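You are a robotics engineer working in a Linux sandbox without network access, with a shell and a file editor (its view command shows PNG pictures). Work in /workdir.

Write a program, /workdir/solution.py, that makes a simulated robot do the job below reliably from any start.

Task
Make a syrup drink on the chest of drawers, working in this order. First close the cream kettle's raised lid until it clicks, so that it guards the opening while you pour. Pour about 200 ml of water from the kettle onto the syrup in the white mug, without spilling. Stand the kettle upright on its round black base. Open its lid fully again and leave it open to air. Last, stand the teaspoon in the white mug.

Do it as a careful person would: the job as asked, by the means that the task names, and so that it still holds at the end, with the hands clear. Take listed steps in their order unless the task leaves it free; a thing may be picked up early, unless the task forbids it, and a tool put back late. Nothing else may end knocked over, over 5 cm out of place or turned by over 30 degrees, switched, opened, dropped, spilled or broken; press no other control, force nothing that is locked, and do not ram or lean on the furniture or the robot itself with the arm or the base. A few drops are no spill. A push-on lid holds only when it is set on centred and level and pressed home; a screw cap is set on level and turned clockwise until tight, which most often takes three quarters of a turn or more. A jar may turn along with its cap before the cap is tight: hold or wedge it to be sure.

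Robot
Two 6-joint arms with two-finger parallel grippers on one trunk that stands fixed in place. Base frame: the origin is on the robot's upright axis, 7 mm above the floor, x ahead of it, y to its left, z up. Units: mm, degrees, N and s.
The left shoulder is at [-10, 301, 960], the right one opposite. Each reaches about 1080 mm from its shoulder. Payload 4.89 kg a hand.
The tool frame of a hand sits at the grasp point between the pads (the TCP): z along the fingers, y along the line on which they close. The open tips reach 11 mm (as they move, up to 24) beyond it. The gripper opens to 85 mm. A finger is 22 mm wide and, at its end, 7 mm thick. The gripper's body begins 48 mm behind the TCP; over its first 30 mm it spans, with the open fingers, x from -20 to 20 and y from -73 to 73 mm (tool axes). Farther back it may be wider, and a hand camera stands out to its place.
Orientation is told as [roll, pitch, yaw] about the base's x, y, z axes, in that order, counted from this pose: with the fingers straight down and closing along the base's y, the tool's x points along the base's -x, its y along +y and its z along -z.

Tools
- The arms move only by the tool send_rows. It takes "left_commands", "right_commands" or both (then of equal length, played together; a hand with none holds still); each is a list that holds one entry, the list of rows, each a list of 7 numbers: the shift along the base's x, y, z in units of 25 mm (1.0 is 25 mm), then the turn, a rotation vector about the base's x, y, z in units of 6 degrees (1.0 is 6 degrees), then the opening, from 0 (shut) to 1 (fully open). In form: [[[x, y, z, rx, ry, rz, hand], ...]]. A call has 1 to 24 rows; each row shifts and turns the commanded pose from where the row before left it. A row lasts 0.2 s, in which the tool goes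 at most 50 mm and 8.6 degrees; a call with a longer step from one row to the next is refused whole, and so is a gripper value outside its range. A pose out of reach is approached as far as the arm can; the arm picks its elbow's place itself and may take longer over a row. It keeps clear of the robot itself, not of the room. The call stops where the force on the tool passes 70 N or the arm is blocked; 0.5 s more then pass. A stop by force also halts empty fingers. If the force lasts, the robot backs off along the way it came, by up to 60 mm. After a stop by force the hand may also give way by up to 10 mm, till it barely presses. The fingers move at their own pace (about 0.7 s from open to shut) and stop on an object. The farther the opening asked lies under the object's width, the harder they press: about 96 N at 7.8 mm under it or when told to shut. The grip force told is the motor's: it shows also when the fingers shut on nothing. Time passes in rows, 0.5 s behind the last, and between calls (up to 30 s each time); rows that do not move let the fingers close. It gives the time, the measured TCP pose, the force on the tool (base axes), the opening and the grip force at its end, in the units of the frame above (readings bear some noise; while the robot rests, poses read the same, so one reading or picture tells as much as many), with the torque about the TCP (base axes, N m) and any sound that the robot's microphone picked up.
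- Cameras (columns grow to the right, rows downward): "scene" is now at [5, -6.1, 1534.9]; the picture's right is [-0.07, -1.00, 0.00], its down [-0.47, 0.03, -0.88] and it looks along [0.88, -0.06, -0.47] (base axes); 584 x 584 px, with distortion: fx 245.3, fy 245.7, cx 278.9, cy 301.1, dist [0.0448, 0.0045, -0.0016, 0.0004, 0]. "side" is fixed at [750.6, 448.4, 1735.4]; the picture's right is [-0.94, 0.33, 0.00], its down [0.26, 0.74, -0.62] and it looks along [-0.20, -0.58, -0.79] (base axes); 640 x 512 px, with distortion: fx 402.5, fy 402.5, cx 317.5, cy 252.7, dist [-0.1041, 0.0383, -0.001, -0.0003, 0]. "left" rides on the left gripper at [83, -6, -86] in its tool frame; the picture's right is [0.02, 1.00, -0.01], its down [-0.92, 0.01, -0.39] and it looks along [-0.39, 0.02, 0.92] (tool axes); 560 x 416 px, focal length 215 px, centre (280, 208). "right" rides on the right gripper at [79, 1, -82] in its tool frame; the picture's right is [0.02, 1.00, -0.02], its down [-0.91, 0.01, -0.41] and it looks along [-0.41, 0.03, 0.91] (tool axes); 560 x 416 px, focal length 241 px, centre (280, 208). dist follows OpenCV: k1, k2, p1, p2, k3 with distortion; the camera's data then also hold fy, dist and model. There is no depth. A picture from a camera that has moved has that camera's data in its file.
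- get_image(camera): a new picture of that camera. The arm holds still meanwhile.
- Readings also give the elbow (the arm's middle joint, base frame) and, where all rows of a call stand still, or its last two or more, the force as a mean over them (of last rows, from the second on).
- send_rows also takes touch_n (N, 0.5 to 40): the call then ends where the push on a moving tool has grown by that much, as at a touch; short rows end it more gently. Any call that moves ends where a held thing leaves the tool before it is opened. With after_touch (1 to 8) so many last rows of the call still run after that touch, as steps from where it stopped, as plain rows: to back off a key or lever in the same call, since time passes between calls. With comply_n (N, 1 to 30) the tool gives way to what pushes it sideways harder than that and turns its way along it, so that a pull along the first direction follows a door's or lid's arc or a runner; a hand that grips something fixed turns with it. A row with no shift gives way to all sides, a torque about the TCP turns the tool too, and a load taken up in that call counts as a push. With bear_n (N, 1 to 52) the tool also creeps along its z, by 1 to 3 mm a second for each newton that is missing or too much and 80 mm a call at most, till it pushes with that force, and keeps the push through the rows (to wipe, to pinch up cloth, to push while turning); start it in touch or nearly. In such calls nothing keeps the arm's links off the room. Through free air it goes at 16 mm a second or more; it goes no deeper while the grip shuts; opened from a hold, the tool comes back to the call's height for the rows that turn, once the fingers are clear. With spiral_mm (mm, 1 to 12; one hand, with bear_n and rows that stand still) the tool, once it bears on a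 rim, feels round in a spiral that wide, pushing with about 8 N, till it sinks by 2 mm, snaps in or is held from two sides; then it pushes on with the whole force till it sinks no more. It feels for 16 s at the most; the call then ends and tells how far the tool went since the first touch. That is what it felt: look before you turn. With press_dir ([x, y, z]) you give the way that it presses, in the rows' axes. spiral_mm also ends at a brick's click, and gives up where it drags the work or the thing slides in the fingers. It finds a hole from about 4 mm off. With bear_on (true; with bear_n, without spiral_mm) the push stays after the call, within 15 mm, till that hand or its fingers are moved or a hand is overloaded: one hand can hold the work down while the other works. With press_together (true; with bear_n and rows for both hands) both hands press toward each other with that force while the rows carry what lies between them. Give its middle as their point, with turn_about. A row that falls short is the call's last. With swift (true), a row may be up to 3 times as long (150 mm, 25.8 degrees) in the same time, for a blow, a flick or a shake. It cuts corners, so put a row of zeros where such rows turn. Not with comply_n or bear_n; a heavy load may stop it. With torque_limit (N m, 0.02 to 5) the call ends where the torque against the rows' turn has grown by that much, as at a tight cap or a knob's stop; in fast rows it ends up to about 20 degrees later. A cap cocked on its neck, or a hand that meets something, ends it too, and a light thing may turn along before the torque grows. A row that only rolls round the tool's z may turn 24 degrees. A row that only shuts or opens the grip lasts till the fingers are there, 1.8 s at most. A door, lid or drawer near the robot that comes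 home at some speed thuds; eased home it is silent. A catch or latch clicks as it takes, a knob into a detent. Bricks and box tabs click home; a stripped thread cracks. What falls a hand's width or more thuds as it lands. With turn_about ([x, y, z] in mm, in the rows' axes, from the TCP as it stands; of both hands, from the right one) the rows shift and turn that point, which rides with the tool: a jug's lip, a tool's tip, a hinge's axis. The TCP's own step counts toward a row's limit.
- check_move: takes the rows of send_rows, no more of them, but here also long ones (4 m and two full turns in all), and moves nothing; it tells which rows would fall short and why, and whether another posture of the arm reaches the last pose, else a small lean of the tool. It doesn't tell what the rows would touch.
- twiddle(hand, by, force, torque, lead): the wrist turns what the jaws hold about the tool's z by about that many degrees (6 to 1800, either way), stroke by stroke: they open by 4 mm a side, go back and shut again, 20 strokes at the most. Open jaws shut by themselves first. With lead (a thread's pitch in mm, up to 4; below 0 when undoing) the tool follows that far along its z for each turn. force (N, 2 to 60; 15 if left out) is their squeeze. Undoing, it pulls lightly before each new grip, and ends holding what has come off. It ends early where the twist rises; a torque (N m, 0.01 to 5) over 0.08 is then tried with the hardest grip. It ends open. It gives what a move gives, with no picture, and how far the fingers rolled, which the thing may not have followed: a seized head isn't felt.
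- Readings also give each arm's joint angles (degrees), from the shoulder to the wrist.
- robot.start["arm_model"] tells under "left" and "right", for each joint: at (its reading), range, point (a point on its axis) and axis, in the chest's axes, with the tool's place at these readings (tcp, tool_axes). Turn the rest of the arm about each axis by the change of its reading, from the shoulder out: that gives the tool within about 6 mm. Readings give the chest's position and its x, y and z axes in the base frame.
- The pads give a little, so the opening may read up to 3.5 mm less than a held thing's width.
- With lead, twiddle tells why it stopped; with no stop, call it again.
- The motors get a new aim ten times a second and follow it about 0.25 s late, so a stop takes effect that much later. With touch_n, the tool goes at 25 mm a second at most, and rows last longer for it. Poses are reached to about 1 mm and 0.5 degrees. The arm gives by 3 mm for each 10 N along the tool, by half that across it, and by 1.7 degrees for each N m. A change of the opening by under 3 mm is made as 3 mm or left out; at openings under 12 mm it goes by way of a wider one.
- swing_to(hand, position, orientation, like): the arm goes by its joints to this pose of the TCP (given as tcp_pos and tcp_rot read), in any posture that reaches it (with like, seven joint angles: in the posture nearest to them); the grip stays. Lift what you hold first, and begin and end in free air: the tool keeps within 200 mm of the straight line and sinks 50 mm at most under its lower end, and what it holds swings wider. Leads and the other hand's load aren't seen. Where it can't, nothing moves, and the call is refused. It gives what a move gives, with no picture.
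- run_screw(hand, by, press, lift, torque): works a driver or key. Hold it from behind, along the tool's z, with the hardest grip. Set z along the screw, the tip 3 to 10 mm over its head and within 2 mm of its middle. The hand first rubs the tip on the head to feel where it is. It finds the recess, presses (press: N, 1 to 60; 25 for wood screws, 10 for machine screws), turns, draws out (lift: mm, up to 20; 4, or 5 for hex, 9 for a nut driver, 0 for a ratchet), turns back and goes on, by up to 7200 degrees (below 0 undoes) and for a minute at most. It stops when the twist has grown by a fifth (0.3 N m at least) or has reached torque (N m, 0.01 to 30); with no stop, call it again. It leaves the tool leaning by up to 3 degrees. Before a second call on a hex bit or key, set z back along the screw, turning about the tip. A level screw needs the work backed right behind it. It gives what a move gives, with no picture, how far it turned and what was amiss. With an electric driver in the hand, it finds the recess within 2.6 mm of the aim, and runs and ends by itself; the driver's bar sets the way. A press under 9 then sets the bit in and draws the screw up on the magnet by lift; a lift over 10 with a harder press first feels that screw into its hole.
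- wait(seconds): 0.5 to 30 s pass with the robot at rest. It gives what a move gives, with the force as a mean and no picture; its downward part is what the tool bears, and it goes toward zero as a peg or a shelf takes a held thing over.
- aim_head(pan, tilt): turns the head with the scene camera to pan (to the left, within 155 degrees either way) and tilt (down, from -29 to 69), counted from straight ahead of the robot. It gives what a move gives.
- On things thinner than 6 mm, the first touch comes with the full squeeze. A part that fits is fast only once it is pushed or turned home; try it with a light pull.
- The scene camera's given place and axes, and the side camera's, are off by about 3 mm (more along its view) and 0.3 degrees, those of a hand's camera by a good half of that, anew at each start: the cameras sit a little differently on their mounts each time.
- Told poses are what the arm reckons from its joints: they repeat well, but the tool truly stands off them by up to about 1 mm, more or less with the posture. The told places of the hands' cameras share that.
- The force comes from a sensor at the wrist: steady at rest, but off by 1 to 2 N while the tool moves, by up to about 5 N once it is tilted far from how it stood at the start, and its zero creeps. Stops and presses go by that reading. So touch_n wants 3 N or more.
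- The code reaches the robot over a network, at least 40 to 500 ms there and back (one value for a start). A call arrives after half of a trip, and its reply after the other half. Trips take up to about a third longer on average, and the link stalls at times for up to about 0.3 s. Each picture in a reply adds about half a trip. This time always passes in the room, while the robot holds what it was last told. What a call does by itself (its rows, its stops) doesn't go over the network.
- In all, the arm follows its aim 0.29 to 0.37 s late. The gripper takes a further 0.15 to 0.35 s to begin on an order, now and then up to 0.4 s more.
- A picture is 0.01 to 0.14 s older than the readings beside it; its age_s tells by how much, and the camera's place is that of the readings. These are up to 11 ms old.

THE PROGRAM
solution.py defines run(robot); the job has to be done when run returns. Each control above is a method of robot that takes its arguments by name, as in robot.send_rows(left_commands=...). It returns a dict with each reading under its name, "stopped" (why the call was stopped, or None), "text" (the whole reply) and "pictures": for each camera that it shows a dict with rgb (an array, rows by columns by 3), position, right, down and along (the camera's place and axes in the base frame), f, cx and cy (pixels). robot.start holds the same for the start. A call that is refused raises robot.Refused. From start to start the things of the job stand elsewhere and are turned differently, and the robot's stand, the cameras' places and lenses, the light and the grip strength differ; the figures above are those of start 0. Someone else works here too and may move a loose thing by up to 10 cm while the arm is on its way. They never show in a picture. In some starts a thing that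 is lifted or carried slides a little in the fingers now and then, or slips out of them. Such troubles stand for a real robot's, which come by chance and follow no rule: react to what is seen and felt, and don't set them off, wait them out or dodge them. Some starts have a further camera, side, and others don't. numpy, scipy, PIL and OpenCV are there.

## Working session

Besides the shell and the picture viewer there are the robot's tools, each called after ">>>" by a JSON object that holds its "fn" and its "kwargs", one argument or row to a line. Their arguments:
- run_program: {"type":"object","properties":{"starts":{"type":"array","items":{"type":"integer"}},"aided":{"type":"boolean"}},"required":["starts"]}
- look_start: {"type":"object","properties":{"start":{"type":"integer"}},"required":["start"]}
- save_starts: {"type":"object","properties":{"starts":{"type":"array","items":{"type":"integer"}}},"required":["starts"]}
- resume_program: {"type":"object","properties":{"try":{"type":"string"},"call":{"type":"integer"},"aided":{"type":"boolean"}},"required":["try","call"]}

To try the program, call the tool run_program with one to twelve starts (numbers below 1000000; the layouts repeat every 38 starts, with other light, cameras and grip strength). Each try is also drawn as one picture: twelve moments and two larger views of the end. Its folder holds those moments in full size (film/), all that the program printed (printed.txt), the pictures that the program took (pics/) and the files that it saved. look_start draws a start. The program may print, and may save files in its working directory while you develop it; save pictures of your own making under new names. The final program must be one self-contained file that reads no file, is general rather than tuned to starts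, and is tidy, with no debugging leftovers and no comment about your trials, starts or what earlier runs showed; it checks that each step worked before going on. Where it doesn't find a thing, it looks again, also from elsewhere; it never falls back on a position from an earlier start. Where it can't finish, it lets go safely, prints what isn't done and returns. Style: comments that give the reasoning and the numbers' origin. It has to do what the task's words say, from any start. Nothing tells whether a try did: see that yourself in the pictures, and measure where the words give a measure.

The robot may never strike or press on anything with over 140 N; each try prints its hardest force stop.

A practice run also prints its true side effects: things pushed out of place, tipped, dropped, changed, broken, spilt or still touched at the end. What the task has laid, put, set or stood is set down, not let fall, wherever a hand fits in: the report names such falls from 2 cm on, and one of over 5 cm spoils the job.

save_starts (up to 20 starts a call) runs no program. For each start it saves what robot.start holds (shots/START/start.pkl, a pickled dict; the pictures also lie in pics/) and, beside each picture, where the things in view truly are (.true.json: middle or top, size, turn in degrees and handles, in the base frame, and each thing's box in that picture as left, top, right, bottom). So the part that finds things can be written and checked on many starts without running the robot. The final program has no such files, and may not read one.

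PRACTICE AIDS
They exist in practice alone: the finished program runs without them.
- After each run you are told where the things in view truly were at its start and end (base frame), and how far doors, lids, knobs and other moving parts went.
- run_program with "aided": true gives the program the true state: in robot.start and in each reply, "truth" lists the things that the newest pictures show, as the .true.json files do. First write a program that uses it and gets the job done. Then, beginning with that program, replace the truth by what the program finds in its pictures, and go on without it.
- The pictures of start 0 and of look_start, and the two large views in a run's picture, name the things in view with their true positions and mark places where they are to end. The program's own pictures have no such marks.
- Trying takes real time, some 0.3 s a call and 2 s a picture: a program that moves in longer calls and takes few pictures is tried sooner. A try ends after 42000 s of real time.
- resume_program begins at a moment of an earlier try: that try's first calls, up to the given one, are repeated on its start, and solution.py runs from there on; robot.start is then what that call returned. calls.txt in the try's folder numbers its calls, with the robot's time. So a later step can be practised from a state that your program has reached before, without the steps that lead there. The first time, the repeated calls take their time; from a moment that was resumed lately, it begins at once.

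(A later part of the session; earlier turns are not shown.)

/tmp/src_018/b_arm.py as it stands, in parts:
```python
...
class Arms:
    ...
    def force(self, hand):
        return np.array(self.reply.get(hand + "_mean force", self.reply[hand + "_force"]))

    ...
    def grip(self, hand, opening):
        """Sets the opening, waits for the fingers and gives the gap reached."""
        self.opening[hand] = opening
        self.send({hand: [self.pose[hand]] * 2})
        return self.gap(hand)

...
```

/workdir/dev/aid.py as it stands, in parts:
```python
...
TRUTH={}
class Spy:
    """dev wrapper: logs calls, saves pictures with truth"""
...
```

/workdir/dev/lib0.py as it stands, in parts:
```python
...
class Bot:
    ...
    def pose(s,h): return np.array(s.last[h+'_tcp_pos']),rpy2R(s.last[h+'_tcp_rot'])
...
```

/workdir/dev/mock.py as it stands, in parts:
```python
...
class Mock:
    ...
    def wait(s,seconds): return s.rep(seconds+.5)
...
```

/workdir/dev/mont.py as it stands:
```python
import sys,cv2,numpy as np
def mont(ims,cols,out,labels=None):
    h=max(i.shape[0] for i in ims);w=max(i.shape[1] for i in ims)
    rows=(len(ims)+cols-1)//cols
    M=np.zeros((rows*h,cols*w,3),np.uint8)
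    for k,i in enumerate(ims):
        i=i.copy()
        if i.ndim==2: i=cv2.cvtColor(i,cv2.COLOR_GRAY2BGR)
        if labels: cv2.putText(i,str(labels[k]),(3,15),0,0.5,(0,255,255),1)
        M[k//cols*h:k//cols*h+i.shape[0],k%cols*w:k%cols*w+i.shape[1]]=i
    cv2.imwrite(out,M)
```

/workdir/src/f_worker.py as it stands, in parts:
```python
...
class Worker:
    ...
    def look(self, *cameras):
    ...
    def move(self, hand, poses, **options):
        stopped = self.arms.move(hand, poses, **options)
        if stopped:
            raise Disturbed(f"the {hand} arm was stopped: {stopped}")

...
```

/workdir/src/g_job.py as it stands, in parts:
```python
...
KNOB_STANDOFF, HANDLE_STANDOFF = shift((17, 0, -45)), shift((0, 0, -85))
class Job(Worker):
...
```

```bash
cd /workdir && cat src/e_room.py src/f_worker.py; ls runs/022_start237; cat runs/022_start237/*.txt | grep -iv '^ *#' | grep -i -E 'kettle|lid|base' | grep -v '^lid\|^==\|Trouble' | head -20 | cut -c1-300
```

```text
# ---------------------------------------------------------------------------
# The workplace as it was last seen, and the room that is left in it.
# ---------------------------------------------------------------------------

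# Radius and height of what else stands on the chest.
OTHERS = {"flask": (39, 266), "tin": (55, 117), "bottle": (34, 215), "tumbler": (41, 93)}
# Colour, radius, lower and upper end of the part by which each is found.
COLOURED = {"flask": (BLUE, 37, 8, 160), "tin": (PINK, 44, 0, 114), "bottle": (YELLOW, 15, 200, 213)}
SOLID = -np.inf  # the inner radius of a post that has no bore


class Room:
    def __init__(self, kettle, top, wall):
        self.kettle, self.top, self.wall, self.scale = kettle, top, wall, kettle.scale
        self.base = Thing(base_outline, kettle.pose @ shift(-FOOT_HEIGHT * kettle.scale * Z), kettle.scale)
        self.lid = LID_OPEN
        self.mug = self.spoon = None
        self.level = 0.0  # of the drink in the mug
        self.others = {}

    def set_lid(self, angle):
        self.lid = angle
        self.kettle.outline = functools.partial(kettle_outline, shut=angle < 5)

    def seat(self):
        """Where the kettle stands on its base."""
        return self.base.pose @ shift(FOOT_HEIGHT * self.scale * Z)

    def kettle_raised(self):
        """Whether the kettle stands at the height of its base rather than on the bare top."""
        return self.kettle.place[2] - self.top[2, 3] > FOOT_HEIGHT / 2

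    def table(self, step):
        """A grid of places on the chest's top."""
        depth, width = TOP_SIZE * self.scale / 2
        return apply(self.top, grid(np.arange(-depth, depth, step), np.arange(-width, width, step), 0)[:, :, 0])

    def places(self, step):
        return self.table(step).reshape(-1, 3)

    def posts(self, without=()):
        """Upright tubes: place, outer radius, inner radius, height."""
        posts = [(place, OTHERS[name][0], SOLID, OTHERS[name][1]) for name, place in self.others.items()]
        posts.append((self.base.place, BASE_RADIUS, SOLID, BASE_HEIGHT))
        posts.append((apply(self.top, (-30, 820 * self.scale, 0)), 200, SOLID, 420))  # the fan on the desk at the left
        if self.mug is not None and "mug" not in without:
            posts += [(self.mug.place, MUG_RADIUS, MUG_BORE, MUG_HEIGHT), (self.mug.place, MUG_BORE, SOLID, self.level),
                      (self.mug.at(49 * X), 10, SOLID, 86), (self.mug.at(67 * X), 10, SOLID, 80)]
        if self.spoon is not None and "spoon" not in without:
            posts += [(self.spoon.at(along * X), 16, SOLID, 14) for along in (-54, -27, 0, 27, 54)]
        return np.array([np.r_[place, np.multiply(sizes, self.scale)] for place, *sizes in posts])

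    def offsets(self, balls, without):
        """How far the middle of each ball lies beside and above each post."""
        posts = self.posts(without)
        apart = np.linalg.norm(balls[:, None, :2] - posts[:, :2], axis=2)
        return np.maximum(apart - posts[:, 3], posts[:, 4] - apart), balls[:, 2:3] - posts[:, 2] - posts[:, 5]

    def gap(self, balls, without=()):
        """The least distance from the balls to anything but the things named."""
        beside, above = self.offsets(balls, without)
        ahead, left, up = apply(np.linalg.inv(self.top), balls[:, :3]).T
        gaps = [np.hypot(np.maximum(beside, 0), np.maximum(above, 0)).min(axis=1),
                TOP_SIZE[0] * self.scale / 2 + 15 - ahead, self.wall + left]  # the chest stands at the back wall
        if "top" not in without:
            gaps.append(up)
        gap = (np.min(gaps, axis=0) - balls[:, 3]).min()
        return gap if "kettle" in without else min(gap, ball_gap(balls, kettle_balls(self.kettle, self.lid)))

    def rise(self, balls, margin):
        """How far the balls have to go up to pass over everything by this margin."""
        beside, above = self.offsets(balls, ())
        radius = balls[:, 3:] + margin
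        over_posts = np.sqrt(np.maximum(radius**2 - np.maximum(beside, 0)**2, 0)) - above
        return max(over_posts[beside < radius].max(initial=0), (self.top[2, 3] + radius - balls[:, 2:3]).max())

    def behind(self, views, *names):
        """The views with what lies behind these things masked."""
        balls = [post_balls(self.others[name], *np.multiply(OTHERS[name], self.scale))
                 for name in names if name in self.others]
        if "kettle" in names:
            heights = np.linspace(30, 170, 6)
            balls.append(np.c_[self.kettle.at(heights[:, None] * Z), body_radius(heights) * self.scale])
            balls.append(np.c_[self.kettle.at(ring((58, 71, 58), RIM_HEIGHT - 4, (-13, 0, 13))), np.full(3, 14)])
        if "mug" in names and self.mug is not None:
            balls.append(post_balls(self.mug.place, 44 * self.scale, MUG_HEIGHT * self.scale))
        views = [copy.copy(view) for view in views]
        for view in views:
            view.balls = np.vstack([view.balls] + balls)
        return views

    def find_mug(self, views):
        mug = search_mug(self.behind(views, "kettle"), self.places(7), self.scale)
        self.mug = mug or self.mug
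        return mug is not None

    def find_spoon(self, views):
        views = self.behind(views, "kettle", "mug", *COLOURED)
        self.spoon = search_spoon(views, self.places(4), self.scale)
        return self.spoon is not None

    def find_others(self, views):
        """Tells whether all were seen. One that was not stays where it was last seen."""
        views, seen = self.behind(views, "kettle", "mug"), 0
        for name in OTHERS:
            if name in COLOURED:
                colour, *sizes = COLOURED[name]
                places = self.places(5)
                if name in self.others:  # nobody moves a thing by over 100 mm
                    places = places[np.linalg.norm(places - self.others[name], axis=1) < 115]
                place = search_coloured(views, self.table(20), places, colour, *np.multiply(sizes, self.scale))
            else:
                close = [view for view in views if view.camera in HANDS]
                place = search_tumbler(self.behind(close, *COLOURED), self.table(2), self.scale)
            if place is not None:
                self.others[name], seen = place, seen + 1
        return seen == len(OTHERS)

    def update(self, views):
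        """Looks for the standing things again and tells whether the mug was seen."""
        found = self.find_mug(views)
        self.find_others(views)
        return found


# ---------------------------------------------------------------------------
# Looking and moving about.
# ---------------------------------------------------------------------------

HAND_CAMERA = np.array([81.0, 0, -84])  # in the tool frame, within a few mm
# Both hands high and apart, out of the head camera's way, looking ahead.
PARKED = {"left": tool_pose((420, 380, 1280), -20), "right": tool_pose((400, -380, 1280))}


class Worker:
    def __init__(self, robot):
        self.robot, self.arms, self.room = robot, Arms(robot), None
        self.load = {hand: np.zeros((0, 4)) for hand in HANDS}  # balls in the tool frame

    def look(self, *cameras):
        views = []
        for camera in cameras:
            picture = self.robot.get_image(camera=camera)["pictures"][camera]
            balls = np.vstack([self.arms.balls(hand) for hand in HANDS if hand != camera])
            balls[:, 3] = np.maximum(balls[:, 3], 16)
            own = (self.arms.measured(camera), self.arms.gap(camera)) if camera in HANDS else ()
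            views.append(View(camera, picture, balls, *own))
        return views

    def body(self, hand, pose, opening=None):
        """The balls of an arm and its load at this pose, or None if it is out of reach."""
        joints, load = joints_for(hand, pose), self.load[hand]
        if joints is None:
            return None
        arm = arm_balls(hand, joints, self.arms.opening[hand] if opening is None else opening)
        return np.vstack([arm, np.c_[apply(pose, load[:, :3]), load[:, 3]]])

    def gap(self, hand, pose, opening=None, without=()):
        balls = self.body(hand, pose, opening)
        if balls is None:
            return -np.inf
        if "load" in without:
            balls = balls[:len(balls) - len(self.load[hand])]
        return min(np.inf if "arm" in without else ball_gap(balls, self.arms.balls(OTHER[hand])),
                   np.inf if self.room is None else self.room.gap(balls, without))

    def route(self, hand, goal, opening=None):
        """The shortest way that keeps clear: out from the start, across, and in to the goal."""
        start = self.arms.pose[hand]
        widest = max(self.arms.opening[hand], opening or 0)
        near_start, near_goal = (self.gap(hand, pose, widest) for pose in (start, goal))
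        if near_start == -np.inf or near_goal < -3:
            return None

        def line(a, b):
            move, rotvec = difference(a, b)
            count = 2 + int(np.linalg.norm(move) / 15 + np.linalg.norm(rotvec) / 4)
            return [between(a, b, share) for share in np.linspace(0, 1, count)]

        def clear(pose):
            # 25 mm of room is asked for, less only while leaving or nearing a tight place.
            left, ahead = (np.linalg.norm(pose[:3, 3] - end[:3, 3]) for end in (start, goal))
            return self.gap(hand, pose, widest) > min(25, near_start - 3 + left / 25, near_goal - 3 + ahead / 25)

        detours = grid((0, -90, -200), (0, 100 * SIDE[hand]), (0, 60, 150, 300)).reshape(-1, 3)
        legs = [[line(end, shift(detour) @ end) for detour in detours] for end in (start, goal)]
        free = functools.cache(lambda end, detour: all(map(clear, legs[end][detour])))
        pairs = itertools.product(range(len(detours)), repeat=2)
        for i, k in sorted(pairs, key=lambda pair: length(legs[0][pair[0]] + legs[1][pair[1]][::-1])):
            if not (free(0, i) and free(1, k)):
                continue
            out, back = legs[0][i], legs[1][k][::-1]
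            # Across, the tool turns as the joints take it, so that the wrist never winds
            # up. Where the arm can, the fingers still keep to the straight line.
            first, last = joints_for(hand, out[-1]), joints_for(hand, back[0])
            count = len(line(out[-1], back[0])) + int(np.abs(last - first).max() / 10)
            bowed = np.array([arm_chain(hand, joints)[0] for joints in np.linspace(first, last, count)])
            straight = bowed.copy()
            straight[:, :3, 3] = np.linspace(out[-1][:3, 3], back[0][:3, 3], count)
            for across in (straight, bowed):
                if all(map(clear, across)):
                    return [*out, *across, *back]
        return None

    def move(self, hand, poses, **options):
        stopped = self.arms.move(hand, poses, **options)
        if stopped:
            raise Disturbed(f"the {hand} arm was stopped: {stopped}")

    def ease_wrist(self, hand):
        """Turns the tool on the spot, if its work has left a joint beyond its range."""
        pose = self.arms.pose[hand]
        for spare in range(2, 20, 2):
            if joints_for(hand, pose) is None:
                pose, _ = arm_chain(hand, np.clip(self.arms.joints(hand), *(JOINT_RANGE + (spare, -spare)).T))
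                pose[:3, 3] = self.arms.pose[hand][:3, 3] - (spare - 2) * X
        if pose is not self.arms.pose[hand]:
            log('ease', *difference(self.arms.pose[hand], pose))
            self.move(hand, [pose], speed=40, spin=10)

    def travel(self, hand, goal, opening=None, **options):
        self.ease_wrist(hand)
        path = self.route(hand, goal, opening)
        if path is None:
            raise Unfinished(f"the {hand} arm has no clear way")
        self.move(hand, path, opening=opening, **options)

    def hover(self, hand, pose):
        """Takes a hand to a place to look from. If that is too far, it looks from further back."""
        for _ in range(12):
            if joints_for(hand, shift(10 * X) @ pose) is None:
                pose = shift(-10 * X) @ turn(-3 * Y, pose[:3, 3]) @ pose
        self.travel(hand, pose, None if len(self.load[hand]) else FULL_OPENING)

    def overlook(self, ahead=-130, left=100):
        """Takes the left hand 400 mm over a place on the top: above the raised lid, the tallest thing."""
        self.hover("left", self.room.top @ tool_pose((ahead, left, 400), 0, 88))

    def find_kettle(self):
        """The kettle and the views that show it: first from afar, then from above."""
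        for closer, pan in ((0, 0), (80, -20), (-60, 20)):
            for hand in HANDS:
                self.travel(hand, shift(closer * (X + SIDE[hand] * Y)) @ PARKED[hand], FULL_OPENING)
            self.arms.reply = self.robot.aim_head(pan=pan, tilt=42)
            views = self.look(*CAMERAS)
            kettle = search_kettle(views)
            if kettle is None:
                continue
            for hand, offset, dip in (("left", (-80, 260, 385), 85), ("right", (-80, 0, 385), 90),
                                      ("right", (-150, -70, 290), 48)):
                self.hover(hand, tool_pose(kettle.place + offset, 0, dip))
                views += self.look(hand)
            kettle = kettle.fitted(views, upright(20, 10, 20, 0.04))
            leaning = kettle.fitted(views, (8, 8, 8, 4, 4, 4, 0))  # as it does beside the base's plug
            kettle = leaning if leaning.tilt > 2.5 and leaning.match > kettle.match else kettle
            if kettle.match > 0.7:
                return kettle, views
        raise Unfinished("no upright kettle was found")

    def scan(self, found):
        """Looks over the top with the left hand, from more places until found(views) holds."""
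        views = []
        for ahead, left in ((-130, 250), (-130, 60), (-30, 160), (-200, 160), (-60, 320)):
            self.overlook(ahead, left)
            views = views[-2:] + self.look("left")
            if len(views) > 1 and found(views):
                return True
        return False

    def survey(self):
        kettle, views = self.find_kettle()
        top = search_top(views[3:5], kettle)
        room = self.room = Room(kettle, top, search_wall(views[1:2], top))
        self.scan(lambda seen: room.find_mug(seen + views[4:]) and room.find_others(seen + views[2:])
                  and room.find_spoon(seen))
        if room.mug is None:
            raise Unfinished("the white mug was not found")


calls.txt
film
film.png
log.txt
p004_left_surve.pkl
p005_right_surve.pkl
p006_scene_surve.pkl
p008_left_surve.pkl
p010_right_surve.pkl
p012_right_surve.pkl
p014_left_surve.pkl
p016_left_surve.pkl
p017_left_open_.pkl
p018_right_open_.pkl
p019_scene_open_.pkl
p021_left_open_.pkl
p022_right_open_.pkl
p023_scene_open_.pkl
p043_right_open_.pkl
p055_right_open_.pkl
p059_left_open_.pkl
p060_right_open_.pkl
p061_scene_open_.pkl
p063_left_open_.pkl
p065_right_open_.pkl
p067_right_open_.pkl
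p069_right_open_.pkl
p070_left_open_.pkl
p071_right_open_.pkl
p072_scene_open_.pkl
p074_left_open_.pkl
p075_right_open_.pkl
p076_scene_open_.pkl
p080_left_open_.pkl
p081_right_open_.pkl
p082_scene_open_.pkl
p084_left_open_.pkl
p086_right_open_.pkl
p088_right_open_.pkl
p090_right_open_.pkl
p091_left_open_.pkl
p092_right_open_.pkl
p093_scene_open_.pkl
p095_left_open_.pkl
p096_right_open_.pkl
p097_scene_open_.pkl
p101_left_open_.pkl
p102_right_open_.pkl
p103_scene_open_.pkl
p105_left_open_.pkl
p107_right_open_.pkl
p109_right_open_.pkl
p111_right_open_.pkl
p112_left_open_.pkl
p113_right_open_.pkl
p114_scene_open_.pkl
p116_left_open_.pkl
p117_right_open_.pkl
p118_scene_open_.pkl
p122_left_open_.pkl
p123_right_open_.pkl
p124_scene_open_.pkl
p126_left_open_.pkl
p128_right_open_.pkl
p130_right_open_.pkl
p132_right_open_.pkl
p133_left_open_.pkl
p134_right_open_.pkl
p135_scene_open_.pkl
p137_left_open_.pkl
p138_right_open_.pkl
p139_scene_open_.pkl
p143_left_open_.pkl
p144_right_open_.pkl
p145_scene_open_.pkl
p147_left_open_.pkl
p149_right_open_.pkl
p151_right_open_.pkl
p153_right_open_.pkl
p154_left_open_.pkl
p155_right_open_.pkl
p156_scene_open_.pkl
p158_left_open_.pkl
p159_right_open_.pkl
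p160_scene_open_.pkl
p164_left_open_.pkl
p165_right_open_.pkl
p166_scene_open_.pkl
p168_left_open_.pkl
p170_right_open_.pkl
p172_right_open_.pkl
p174_right_open_.pkl
p175_left_open_.pkl
p176_right_open_.pkl
p177_scene_open_.pkl
p179_left_open_.pkl
p180_right_open_.pkl
p181_scene_open_.pkl
pics
printed.txt
solution.py
Not done: open the lid (it failed 7 times).
```

```bash
cd /workdir && grep -n "LID_OPEN\b.*=\|^KNOB\|^HINGE\|LID_AJAR" src/d_things.py; cat dev/D.py | head -60; grep -n -A32 "== open_lid" runs/018_start247/log.txt | cut -c1-120 | tail -70
```

```text
12:HINGE = np.array([-62.0, 0, 199])
13:KNOB, KNOB_WIDTH = np.array([12.5, 0, 223]), 23.0  # with the lid shut
14:LID_RADIUS, LID_OPEN, LID_AJAR = 60.3, 82.0, 3.0  # ajar, it rests on its catch
# dev loader: all src + helpers
DBG=[]
import glob,pickle,sys,os,time
sys.path.insert(0,'/workdir/dev')
from mont import mont
for _f in sorted(glob.glob('/workdir/src/*.py')): exec(compile(open(_f).read(),_f,'exec'))
exec(open('/workdir/dev/aid.py').read())
def P(f):
    p=pickle.load(open(sorted(glob.glob(f if f[0]=='/' else '/workdir/'+f))[0],'rb'))
    if p['rgb'].ndim<3: p['rgb']=cv2.imdecode(p['rgb'],1)
    return p
R8=sorted(glob.glob('/workdir/runs/008*'))
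class _R: pass
def V(f):
    p=P(f) if isinstance(f,str) else f; r=_R(); r.start=p['read']; A=Arms(r); c=p['cam']
    balls=np.vstack([A.balls(h) for h in HANDS if h!=c]); balls[:,3]=np.maximum(balls[:,3],16)
    v=View(c,p,balls,*((A.measured(c),A.gap(c)) if c in HANDS else ())); v.p=p; v.T=p['truth']; v.A=A; return v
def draw(v,things=(),pts=(),k=2,crop=None,g=.7):
    im=cv2.resize((255*(v.p['rgb'][...,::-1]/255.)**g).astype('uint8'),None,fx=k,fy=k,interpolation=cv2.INTER_CUBIC); al=[]
    for P_,col in [(t.seen_edges(v)[0],(0,255,0)) for t in things]+[(p,(0,0,255)) for p in pts]:
        for q in (v.project(np.reshape(P_,(-1,3)))+.5)*k-.5:
            if abs(q).max()<5000: cv2.circle(im,tuple(np.round(q).astype(int).tolist()),1,col,-1); al.append(q)
    if crop and al:
        c=(np.min(al,0)+np.max(al,0))/2; return cv2.getRectSubPix(im,crop,tuple(np.round(c).tolist()))
    return im
def err(t,K,s):
    d,r=difference(K,t.pose); return np.r_[d,r,100*(t.scale/s-1),100*t.match]
def calib(outline,q0,views,truth,reach=(5,4,3,3)):
    q=np.array(q0,float)
    for rc in reach:
        J=[];O=[];W=[]
        for v in views:
            K,s=truth(v.T); p,a=Thing(lambda e:outline(e,*q),K,s).seen_edges(v)
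            if not len(p): continue
            o,c=v.edges(p,a,rc); ps=[Thing(lambda e:outline(e,*(q+d)),K,s).seen_edges(v)[0] for d in np.eye(len(q))*1e-4]
            if any(len(x)!=len(p) for x in ps): continue
            J.append(np.array([((x-p)*a).sum(1)*1e4 for x in ps]).T); O.append(o); W.append((c>.08)/(1+(o/1.5)**2))
        J=np.vstack(J);O=np.concatenate(O);W=np.concatenate(W); q+=np.linalg.solve(J.T*W@J+np.eye(len(q)),J.T@(W*O))
    print(q,'mad',round(np.median(abs(O[W>0])),2),'found',round((W>0).mean(),2)); return q
def true_job(n):
    import json
    T={}
    for f in glob.glob(f'/workdir/shots/{n}/pics/*.true.json'):
        for t in json.load(open(f))['things']: T[t['name']]=t
    K,s=true_kettle(T); k=Thing(kettle_outline,K,s); top=K@turn(-90*Z)@shift(np.array([36,192,-16])*s); z=top[2,3]; room=Room(k,top,651*s)
    at=lambda n:np.r_[T[n]['centre'][:2],z]
    room.others={a:at(b) for a,b in dict(flask='vacuum flask',tin='tea tin',bottle='water bottle',tumbler='tumbler').items() if b in T}
    room.mug=Thing(mug_outline,shift(np.r_[true_mug(T)[:2],z])@turn(Z*T['mug']['yaw']),s); room.spoon=Thing(spoon_outline,shift(at('teaspoon'))@turn(Z*T['teaspoon']['yaw']),s,STEEL)
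    r=_R(); r.start=P(R8[0]+'/*scene*.pkl')['read']; j=Job(r); j.room=room; j.T=T; return j
def job_from(T):
    K,s=true_kettle(T); k=Thing(kettle_outline,K,s); top=K@turn(-90*Z)@shift(np.array([36,192,-16])*s); z=top[2,3]; room=Room(k,top,651*s)
    at=lambda n:np.r_[T[n]['centre'][:2],z]
    room.others={a:at(b) for a,b in dict(flask='vacuum flask',tin='tea tin',bottle='water bottle',tumbler='tumbler').items() if b in T}
    room.mug=Thing(mug_outline,shift(np.r_[true_mug(T)[:2],z])@turn(Z*T['mug']['yaw']),s); room.spoon=Thing(spoon_outline,shift(at('teaspoon'))@turn(Z*T['teaspoon']['yaw']),s,STEEL)
    r=_R(); r.start=P('runs/011_start76/p054*')['read']; j=Job(r); j.room=room; j.T=T; return j
128:== open_lid
129-  #151 225.7 r [731.8, -86.3, 1090.4] F [0.2, 0.0, -0.2] g 50.4 0
130-take 0.92 [-1.2 -0.3 -0.1]
131-  #155 229.8 r [778.3, -81.0, 1078.3] F [-0.2, -0.3, -0.1] g 50.4 0
132-  #156 231.9 r [778.2, -81.2, 1078.2] F [-0.05, -0.22, 0.07] g 23.2 69
133-rests [25, 25, 26, 25, 22, 24, 24, 24, 24, 14, 22, 22, 13, 24, 5]
134-  #157 237.1 l [761.5, 33.4, 1088.3] F [1.9, 3.5, 2.0] g 0.0 55
135-  #158 239.2 l [767.1, -12.5, 1062.4] F [2.0, 3.7, 1.8] g 0.0 55
136-  #159 240.6 l [767.0, -12.1, 1057.8] F [3.3, 3.0, 10.8] g 0.0 54
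137-pull 0.7 9.0 0.0 -3.6
138-  #160 241.9 l [767.0, -11.9, 1057.8] F [3.6, 4.1, 11.6] g 0.0 55
139-  #160 241.9 r [778.0, -80.9, 1078.2] F [-0.1, 0.2, -2.3] g 23.2 69
140-pull 2.7 9.8 0.0 -3.6
141-  #161 243.1 l [767.2, -11.8, 1057.8] F [2.8, 3.7, 10.2] g 0.0 55
142-  #161 243.1 r [778.1, -80.9, 1078.3] F [-1.9, -0.1, -7.5] g 23.2 69
143-pull 7.9 8.4 0.1 -3.6
144-  #162 244.4 l [767.4, -11.9, 1057.7] F [3.3, 4.8, 13.6] g 0.0 55
145-  #162 244.4 r [778.5, -81.1, 1078.4] F [-2.6, -1.1, -14.9] g 23.2 69
146-pull 15.3 11.8 0.2 -3.5
147-  #163 245.7 l [767.5, -11.3, 1057.7] F [2.7, 8.0, 19.9] g 0.0 55
148-  #163 245.7 r [779.1, -80.9, 1080.0] F [-2.2, -1.3, -15.3] g 23.2 68
149-pull 15.7 18.1 1.8 -3.5
150-  #164 247.0 l [767.1, -10.2, 1057.7] F [1.5, 7.8, 19.7] g 0.0 55
151-  #164 247.0 r [778.8, -81.3, 1085.0] F [0.1, -1.5, -13.5] g 23.2 69
152-pull 13.9 17.9 6.8 -3.5
153-  #166 248.9 r [779.1, -82.0, 1085.3] F [-1.5, -2.7, -10.3] g 23.2 68
154-  #167 250.3 l [766.9, -12.9, 1061.9] F [2.0, 3.4, 1.3] g 0.0 55
155-  #168 252.2 l [762.4, 33.3, 1087.8] F [2.0, 3.6, 2.1] g 0.0 55
156-  #169 253.6 r [779.3, -87.4, 1092.5] F [0.7, 1.9, 2.2] g 23.2 69
157-freed -1.8000000000000003
158-  #170 258.8 l [661.3, 191.4, 1223.4] F [0.3, 0.3, 0.4] g 85.1 0
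159-  #172 263.4 r [789.0, -172.5, 1124.4] F [-1.6, -0.1, -3.2] g 23.2 69
160-  #173 266.6 r [790.8, -185.1, 1121.7] F [0.4, -3.1, 3.7] g 23.2 69
--
172:== open_lid
173-  #192 306.2 r [744.1, -186.9, 1126.6] F [0.1, -1.3, 0.6] g 50.1 0
174-take 0.9 [-0.9  0.9  0.8]
175-  #196 310.2 r [789.1, -169.2, 1124.4] F [-0.6, -0.7, 0.5] g 50.1 0
176-  #197 312.3 r [789.1, -169.2, 1124.1] F [-0.6, -0.92, 1.03] g 23.2 68
177-  #198 313.6 r [789.1, -167.2, 1124.4] F [-1.1, -1.9, 1.0] g 23.2 68
178-  #199 316.8 r [791.0, -179.5, 1121.7] F [-1.5, 0.2, 1.7] g 23.2 69
179-  #200 319.5 r [790.6, -178.8, 1121.9] F [-0.14, -0.95, 1.07] g 47.3 0
180-  #201 321.4 r [745.6, -196.7, 1122.9] F [0.2, -0.7, 0.9] g 47.3 0
181-  #202 323.3 r [745.4, -193.9, 1124.4] F [-0.4, -0.6, 1.0] g 50.1 0
182-lid 83.0 0.89
183-seat 0.91 [-2.2  5.  -1. ] 0.5
184-== stand_spoon
185-  #207 331.1 r [399.7, -379.3, 1281.0] F [-0.1, 0.0, 0.0] g 85.1 0
186-  #208 333.4 l [643.6, 341.3, 1223.5] F [0.1, 0.8, 0.5] g 85.1 0
187-  #210 336.4 l [666.1, 151.5, 1222.9] F [0.6, 1.1, 0.2] g 85.1 0
188-grip [-26.5   0.   24.4] [0.03, 0.0, -1.0] 1 19
189-  #212 341.8 l [748.2, 306.5, 937.5] F [0.3, 0.5, 0.6] g 33.6 0
190-  #213 343.2 l [748.2, 306.3, 937.5] F [0.33, 0.59, 0.45] g 33.6 0
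191-spoon 0.84 [1.8 0.4 0.1] [-0.   0.  -0.1]
192-  #215 345.8 l [751.9, 307.0, 888.0] F [0.6, 0.8, 0.7] g 33.6 0
193-spoon 0.84 [-0.7 -0.   0.4] [ 0.  -0.  -0.2]
194-  #217 348.3 l [752.6, 307.0, 854.9] F [0.4, 0.4, 0.4] g 23.5 0
195-  #218 351.7 l [752.7, 306.9, 847.2] F [0.3, 1.0, 0.6] g 23.5 0 stopped in row 12 (left hand): the force on the tool
196-  #219 352.9 l [752.8, 306.9, 847.2] F [0.2, 0.8, 0.4] g 23.5 0
197-  #220 355.0 l [752.7, 307.1, 847.4] F [0.17, 0.85, 0.27] g 8.1 69
198-  #221 356.9 l [752.0, 307.0, 882.7] F [0.3, 1.0, -0.4] g 8.1 69
199-eye (29, 0.42)
200-  #222 364.2 r [753.7, 42.6, 1159.2] F [-0.4, -0.3, 0.2] g 85.1 0
201-  #223 368.3 l [772.5, 178.8, 1056.0] F [0.8, 1.8, 0.6] g 8.1 69
202-  #224 372.3 l [806.4, 133.3, 1033.2] F [2.0, 3.5, 1.6] g 8.1 69
203-mug (0.88, [-2.8, -1.9, -0.0]) (0.91, [-2.9, -1.4, -0.0])
204-  #228 379.2 l [802.3, 148.5, 940.7] F [2.1, 3.1, 1.9] g 8.1 68
```

```bash
cd /workdir && ls runs/022_start237/pics | head -40; ls runs/022_start237/film
```

```text
196_left.json
196_left.png
197_right.json
197_right.png
198_scene.json
198_scene.png
200_left.json
200_left.png
202_right.json
202_right.png
205_right.json
205_right.png
207_left.json
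207_left.png
209_left.json
209_left.png
210_left.json
210_left.png
212_right.json
212_right.png
213_scene.json
213_scene.png
215_left.json
215_left.png
216_right.json
216_right.png
217_scene.json
217_scene.png
239_right.json
239_right.png
252_right.json
252_right.png
257_left.json
257_left.png
258_right.json
258_right.png
259_scene.json
259_scene.png
261_left.json
261_left.png
00_172s.png
01_192s.png
02_206s.png
03_242s.png
04_278s.png
05_289s.png
06_306s.png
07_334s.png
08_345s.png
09_373s.png
10_401s.png
11_428s.png
```

```bash
cd /workdir && cat dev/mont.py && python3 - <<'E'
import cv2,numpy as np
ims=[cv2.imread(f'runs/022_start237/pics/{n}.png') for n in ('216_right','239_right','252_right')]
ims=[(255*(i/255.)**.7).astype('uint8') for i in ims]
cv2.imwrite('/tmp/a.png',np.hstack(ims))
E
sed -n 160,172p runs/018_start247/log.txt | cut -c1-120
```

```text
import sys,cv2,numpy as np
def mont(ims,cols,out,labels=None):
    h=max(i.shape[0] for i in ims);w=max(i.shape[1] for i in ims)
    rows=(len(ims)+cols-1)//cols
    M=np.zeros((rows*h,cols*w,3),np.uint8)
    for k,i in enumerate(ims):
        i=i.copy()
        if i.ndim==2: i=cv2.cvtColor(i,cv2.COLOR_GRAY2BGR)
        if labels: cv2.putText(i,str(labels[k]),(3,15),0,0.5,(0,255,255),1)
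        M[k//cols*h:k//cols*h+i.shape[0],k%cols*w:k%cols*w+i.shape[1]]=i
    cv2.imwrite(out,M)
  #173 266.6 r [790.8, -185.1, 1121.7] F [0.4, -3.1, 3.7] g 23.2 69
  #174 268.9 r [790.6, -185.2, 1121.7] F [-0.28, 0.02, 0.94] g 46.8 0
  #175 270.8 r [746.2, -201.3, 1122.1] F [0.3, -0.5, 0.9] g 47.3 0
  #176 272.7 r [745.5, -198.3, 1124.3] F [0.1, -0.8, 0.6] g 50.1 0
lid 76.5 0.82
  #178 276.5 l [419.9, 380.4, 1280.0] F [0.2, 0.7, 0.4] g 85.1 0
  #179 281.6 r [399.3, -379.6, 1280.1] F [0.3, -0.5, -0.1] g 85.1 0
  #184 290.8 l [709.1, 174.1, 1223.2] F [0.0, 0.3, 0.5] g 85.1 0
  #186 295.5 r [708.6, -85.9, 1223.5] F [-0.4, -0.9, -0.2] g 85.1 0
  #188 298.9 r [638.5, -156.1, 1128.5] F [0.6, 0.4, -0.3] g 85.1 0
  #190 304.1 r [744.8, -193.5, 1124.5] F [-0.3, -0.4, 0.8] g 50.1 0
lid 77.0 0.86
== open_lid
```

View /tmp/a.png

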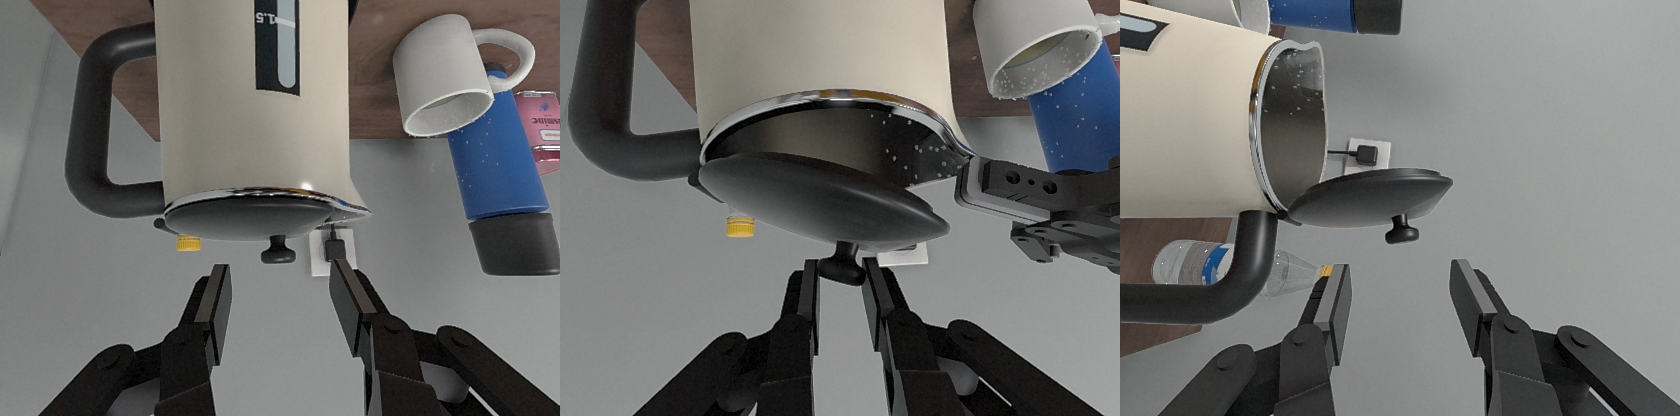

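```bash
cd /workdir && sed -n 236,256p runs/022_start237/calls.txt | cut -c1-160; cat dev/aid.py | head -50; cat src/b_arm.py | sed -n 75,167p
```

```text
236 278.4 s get_image
237 279.4 s send_rows
238 279.5 s get_image
239 279.6 s get_image
240 279.7 s get_image
241 283.2 s send_rows
242 287.7 s send_rows
243 288.8 s aim_head
244 288.9 s get_image
245 289.0 s get_image
246 289.1 s get_image
247 295.3 s send_rows
248 295.4 s get_image
249 299.1 s send_rows
250 299.1 s get_image
251 301.6 s send_rows
252 301.6 s get_image
253 305.9 s send_rows
254 306.0 s get_image
255 306.1 s get_image
256 306.2 s get_image
import pickle
np.set_printoptions(precision=1,suppress=True,linewidth=200)
def log(*a):
    with open('log.txt','a') as f: print(*a,file=f)
TRUTH={}
class Spy:
    """dev wrapper: logs calls, saves pictures with truth"""
    def __init__(s,r):
        s.r=r; s.start=r.start; s.Refused=r.Refused; s.n=0; s.last=r.start; s.note(r.start); s.tag=''; s.quiet=False
    def note(s,r):
        for t in r.get('truth') or []: TRUTH[t['name']]=t
    def __getattr__(s,name):
        def call(**k):
            r=getattr(s.r,name)(**k); s.n+=1; s.note(r)
            if name=='get_image':
                p=dict(r['pictures'][k['camera']]); p['truth']=dict(TRUTH); p['read']={a:v for a,v in s.last.items() if a not in('pictures','truth','text')}; p['cam']=k['camera']; p['t']=r.get('t')
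                p['rgb']=cv2.imencode('.png',p['rgb'])[1]
                pickle.dump(p,open(f'p{s.n:03d}_{k["camera"]}_{s.tag}.pkl','wb'))
            else:
                s.last=r
                ex=[l[:90] for l in r['text'].split('\n') if not l.startswith(('t:','left_','right_','chest','head','left joints','right joints','stops so'))]
                for h in HANDS:
                    if not s.quiet and (h+'_commands' in k or (name=='wait' and h=='right')):
                        log(f'  #{s.n}',r['t'],h[0],r[h+'_tcp_pos'],'F',r.get(h+'_mean force',r[h+'_force']),'g',r[h+'_finger_gap'],round(r[h+'_gripper_force']),*ex)
            return r
        return call
def true_kettle(T):
    s=T['kettle']['size'][0]/219; y=T['kettle']['yaw']+180
    o=np.array(T['kettle']['centre'])+32*s*heading(y); o[2]=T['kettle']['foot_top_z'][0]
    return shift(o)@turn(Z*y),s
def true_mug(T):
    m=T['mug']; c=np.array(m['centre'])-(m['size'][0]-m['size'][1])/2*heading(m['yaw']); c[2]=m['foot_top_z'][1]; return c
             in zip(chain, chain[1:], (3, 10, 5, 4), ((65, 65), (55, 44), (48, 48), (48, 46)))]
    # The wrist's three housings end in flat caps, 65 mm past the bends of the centre line.
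    for before, bend, after in zip(chain[1:], chain[2:], chain[3:] + [pose[:3, 3]]):
        out, across = unit(bend - after), unit(bend - before)
        links.append(np.c_[bend + CAP @ [across, np.cross(out, across), out], np.full(len(CAP), 24)])
    return np.vstack([tool] + links)


def ball_gap(a, b):
    return (np.linalg.norm(a[:, None, :3] - b[None, :, :3], axis=2) - a[:, None, 3] - b[None, :, 3]).min()


class Arms:
    """Sends eased paths as rows and keeps track of the commanded poses."""

    ROW_TIME, MAX_ROWS = 0.2, 24

    def __init__(self, robot):
        self.robot = robot
        self.reply = robot.start
        self.pose = {hand: self.measured(hand) for hand in HANDS}
        self.opening = {hand: min(self.gap(hand), FULL_OPENING) for hand in HANDS}
        self.clicked = False  # whether a click has been heard; it may be told a call late

    def measured(self, hand):
        roll, pitch, yaw = self.reply[hand + "_tcp_rot"]
        angles = turn(Z * yaw) @ turn(Y * pitch) @ turn(X * roll)
        return shift(self.reply[hand + "_tcp_pos"]) @ angles @ tool_pose((0, 0, 0))

    def joints(self, hand):
        return np.delete(self.reply[hand + "_joint angles"], 2)  # the third reading is no joint

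    def balls(self, hand):
        return arm_balls(hand, self.joints(hand), self.gap(hand))

    def gap(self, hand):
        return self.reply[hand + "_finger_gap"]

    def force(self, hand):
        return np.array(self.reply.get(hand + "_mean force", self.reply[hand + "_force"]))

    def wait(self, seconds):
        self.reply = self.robot.wait(seconds=seconds)

    def send(self, tracks, **options):
        """One call with a row for each pose of each hand. Tells why it stopped, if it did."""
        for hand, poses in tracks.items():
            rows = []
            for pose in poses:
                move, rotvec = difference(self.pose[hand], pose)
                rows.append(np.r_[move / 25, rotvec / 6, self.opening[hand] / FULL_OPENING].tolist())
                self.pose[hand] = pose
            options[hand + "_commands"] = [rows]
        self.reply = self.robot.send_rows(**options)
        self.clicked |= "click" in str(self.reply.get("heard", ""))
        if self.reply["stopped"]:
            for hand in tracks:
                self.pose[hand] = self.measured(hand)
        return self.reply["stopped"]

    def move(self, hand, poses, speed=160, spin=28, opening=None):
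        """Follows the poses at a mean speed (mm/s) and spin (degrees/s). Each
        call starts and ends softly, so water stays calm and pictures sharp."""
        if opening is not None:
            self.opening[hand] = opening
        poses = [self.pose[hand]] + list(poses)
        legs = [difference(a, b) for a, b in zip(poses, poses[1:])]
        times = np.cumsum([0] + [max(np.linalg.norm(move) / speed, np.linalg.norm(rotvec) / spin, 1e-6)
                                 for move, rotvec in legs])
        calls = int(np.ceil(times[-1] / (self.ROW_TIME * self.MAX_ROWS)))
        rows = int(np.ceil(times[-1] / (self.ROW_TIME * calls)))
        pace = np.minimum(np.minimum(np.arange(1, rows + 1), np.arange(rows, 0, -1)), 2.5)
        for call in range(calls):
            at = np.interp((call + np.cumsum(pace) / pace.sum()) * times[-1] / calls, times, range(len(poses)))
            leg = np.minimum(at.astype(int), len(legs) - 1)
            stopped = self.send({hand: [between(poses[i], poses[i + 1], a - i) for i, a in zip(leg, at)]})
            if stopped:
                return stopped
        return None

    def grip(self, hand, opening):
        """Sets the opening, waits for the fingers and gives the gap reached."""
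        self.opening[hand] = opening
        self.send({hand: [self.pose[hand]] * 2})
        return self.gap(hand)

    def feel(self, hand, way, force, step=1.5):
        """Creeps along `way` and tells whether the push grew by `force`."""
        rows = int(np.clip(np.ceil(np.linalg.norm(way) / step), 1, self.MAX_ROWS))
        poses = [shift(way * (i + 1) / rows) @ self.pose[hand] for i in range(rows)]
        return bool(self.send({hand: poses}, touch_n=force))
```

```bash
cd /workdir && cat dev/e9.py dev/build.sh dev/main.py && cat > dev/e10.py <<'E'
def run(robot):
    robot=Spy(robot); job=Job(robot); A=job.arms; A.opening['right']=0
    def st(tag):
        job.look('scene','right'); A.wait(1)
        print(tag, A.force('right'), A.reply['right_wrist_torque'], {k:v for k,v in TRUTH['kettle'].items() if k not in ('box','name')})
    st('end')
    A.grip('right',47); st('open')
    job.move('right',[A.pose['right']@KNOB_STANDOFF],speed=80); st('out')
E
sh dev/build.sh dev/e10.py
```

```text
DBG=[]
SKIP=("close_lid","pour","seat_kettle","stand_spoon")
def HOLDERR(seen):
    k=TRUTH.get('kettle')
    return k and ((seen.at((-32,0,97.5))-k['centre']).round().tolist(),round(seen.tilt-k['tilt'],1))
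def WEIGH(job,n=3):
    if not n: return
    A=job.arms; p=A.pose['right']; w=[]; job.robot.quiet=True
    for i in range(n):
        A.send({'right':[shift(Z*2)@p,p,p,p,p]}); w.append(-A.force('right')[2])
    job.robot.quiet=False; log('WEIGH',round(np.mean(w),2),round(np.std(w),2))
_sv=Job.survey
def survey(self):
    _sv(self); self.room.set_lid(0.0)
    if 'pour' in SKIP: self.room.level=11+200e3/np.pi/35**2/self.room.scale**3
Job.survey=survey
def run(robot):
    Job(Spy(robot)).work()
cd /workdir; cat src/[a-g]*.py dev/aid.py ${1:-dev/main.py} > solution.py; python3 -m py_compile solution.py
DBG=[]
SKIP=()
def HOLDERR(seen):
    k=TRUTH.get('kettle')
    return k and ((seen.at((-32,0,97.5))-k['centre']).round().tolist(),round(seen.tilt-k['tilt'],1))
def WEIGH(job,n=3):
    if not n: return
    A=job.arms; p=A.pose['right']; w=[]; job.robot.quiet=True
    for i in range(n):
        A.send({'right':[shift(Z*2)@p,p,p,p,p]}); w.append(-A.force('right')[2])
    job.robot.quiet=False; log('WEIGH',round(np.mean(w),2),round(np.std(w),2))
_sv=Job.survey
def survey(self):
    _sv(self)
    if 'pour' in SKIP: self.room.level=11+200e3/np.pi/35**2/self.room.scale**3
Job.survey=survey
def run(robot):
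    Job(Spy(robot)).work()
```

>>> {"fn": "resume_program", "kwargs": {
  "try": "022_start237",
  "call": 215,
  "aided": true
}}

```text
start 237: the program ran to its end; ended at 255 s after 11 calls; force stops 0; side effects: none; picture: runs/023_start237/film.png
truly, at the start (base frame, mm): kettle lid middle [794.0, -151.0, 1082.0], turned to 82.0 degrees (shut 0.0, open 82.0); kettle middle [791.0, -129.0, 924.0], turned -85.0 degrees; mug middle [813.0, 117.0, 857.0], turned 131.0 degrees; kettle base middle [789.0, -97.0, 821.0], turned -85.0 degrees; teaspoon middle [797.0, 319.0, 817.0], turned 63.0 degrees
truly, at the end (base frame, mm): kettle lid middle [794.0, -146.0, 1082.0], turned to 81.9 degrees (shut 0.0, open 82.0); kettle middle [791.0, -125.0, 924.0], turned -83.0 degrees; mug middle [813.0, 117.0, 857.0], turned 131.0 degrees; kettle base middle [789.0, -98.0, 821.0], turned -85.0 degrees; teaspoon middle [797.0, 319.0, 817.0], turned 63.0 degrees; lid middle [970.0, -187.0, 1020.0], turned -67.0 degrees; kettle switch middle [698.0, -160.0, 848.0], turned to 0.0 degrees (shut 0.0, open 14.0); flask cup middle [875.0, 208.0, 1042.0], turned -103.0 degrees; water bottle middle [970.0, -187.0, 916.0], turned -67.0 degrees; vacuum flask middle [875.0, 208.0, 936.0], turned -103.0 degrees; tumbler middle [636.0, 269.0, 856.0], turned -76.0 degrees; kettle base plug middle [1046.0, 46.0, 1030.0], turned -85.0 degrees; lid middle [916.0, 334.0, 917.0], turned -88.0 degrees; kettle base cord middle [976.0, 17.0, 854.0]
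truly, parts that move: kettle lid turns from 0 (shut) to 82 (open) degrees: 82 at the start, -0 to 82 on the way, 81.9 at the end; kettle switch turns from 0 (shut) to 14 (open) degrees: 0 at the start, 0 to 0 on the way, 0 at the end; top chest drawer slides from 0 (shut) to 343 (open) mm: 0 at the start, 0 to 0 on the way, 0 at the end
end [ 0.4 -0.5  2.9] [0.07, -0.39, 0.07] {'centre': [791.0, -127.0, 925.0], 'size': [219.0, 156.0, 196.0], 'yaw': -83.0, 'tilt': 2, 'foot_top_z': [823.0, 1027.0], 'handles': [[802.0, -220.0, 937.0]]}
open [ 0.4 -1.2 -1.1] [0.02, -0.24, 0.14] {'centre': [791.0, -125.0, 924.0], 'size': [219.0, 156.0, 196.0], 'yaw': -83.0, 'tilt': 0, 'foot_top_z': [826.0, 1022.0], 'handles': [[802.0, -217.0, 939.0]]}
out [ 1.4 -2.1 -2.3] [0.16, -0.39, 0.34] {'centre': [791.0, -125.0, 924.0], 'size': [219.0, 156.0, 196.0], 'yaw': -83.0, 'tilt': 0, 'foot_top_z': [826.0, 1022.0], 'handles': [[802.0, -217.0, 939.0]]}
```

```bash
cd /workdir && cat > dev/e10.py <<'E'
def run(robot):
    robot=Spy(robot); job=Job(robot); A=job.arms
    job.look('scene','right','left')
    print({k:v for k,v in TRUTH['kettle'].items() if k not in ('box','name')}, TRUTH.get('kettle lid'))
E
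sh dev/build.sh dev/e10.py
```

```text
(no output)
```

>>> {"fn": "resume_program", "kwargs": {
  "try": "022_start237",
  "call": 216,
  "aided": true
}}

```text
start 237: the program ran to its end; ended at 248 s after 3 calls; force stops 0; side effects: the hand isn't clear of kettle lid; picture: runs/024_start237/film.png
truly, at the start (base frame, mm): kettle lid middle [794.0, -151.0, 1082.0], turned to 82.0 degrees (shut 0.0, open 82.0); kettle middle [791.0, -129.0, 924.0], turned -85.0 degrees; mug middle [813.0, 117.0, 857.0], turned 131.0 degrees; kettle base middle [789.0, -97.0, 821.0], turned -85.0 degrees; teaspoon middle [797.0, 319.0, 817.0], turned 63.0 degrees
truly, at the end (base frame, mm): kettle lid middle [794.0, -140.0, 1081.0], turned to 76.1 degrees (shut 0.0, open 82.0); kettle middle [792.0, -124.0, 924.0], turned -83.0 degrees; mug middle [813.0, 117.0, 857.0], turned 131.0 degrees; kettle base middle [789.0, -98.0, 821.0], turned -85.0 degrees; teaspoon middle [797.0, 319.0, 817.0], turned 63.0 degrees; lid middle [970.0, -187.0, 1020.0], turned -67.0 degrees; flask cup middle [875.0, 208.0, 1042.0], turned -103.0 degrees; kettle switch middle [698.0, -159.0, 848.0], turned to 0.0 degrees (shut 0.0, open 14.0); water bottle middle [970.0, -187.0, 916.0], turned -67.0 degrees; kettle base plug middle [1046.0, 46.0, 1030.0], turned -85.0 degrees; vacuum flask middle [875.0, 208.0, 936.0], turned -103.0 degrees; kettle base cord middle [976.0, 17.0, 854.0]; tumbler middle [636.0, 269.0, 856.0], turned -76.0 degrees; lid middle [916.0, 334.0, 917.0], turned -88.0 degrees
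truly, parts that move: kettle lid turns from 0 (shut) to 82 (open) degrees: 82 at the start, 76.1 to 82 on the way, 76.1 at the end; kettle switch turns from 0 (shut) to 14 (open) degrees: 0 at the start, 0 to 0 on the way, 0 at the end
{'centre': [792.0, -124.0, 924.0], 'size': [219.0, 156.0, 196.0], 'yaw': -83.0, 'tilt': 0, 'foot_top_z': [826.0, 1022.0], 'handles': [[802.0, -217.0, 939.0]]} {'name': 'kettle lid', 'centre': [794.0, -140.0, 1081.0], 'handles': [[796.0, -159.0, 1103.0]], 'moves': 'turns', 'axis': [0.99, 0.12, 0.0], 'pivot': [795.0, -154.0, 1025.0], 'now': 76.1, 'shut_open': [0.0, 82.0]}
```

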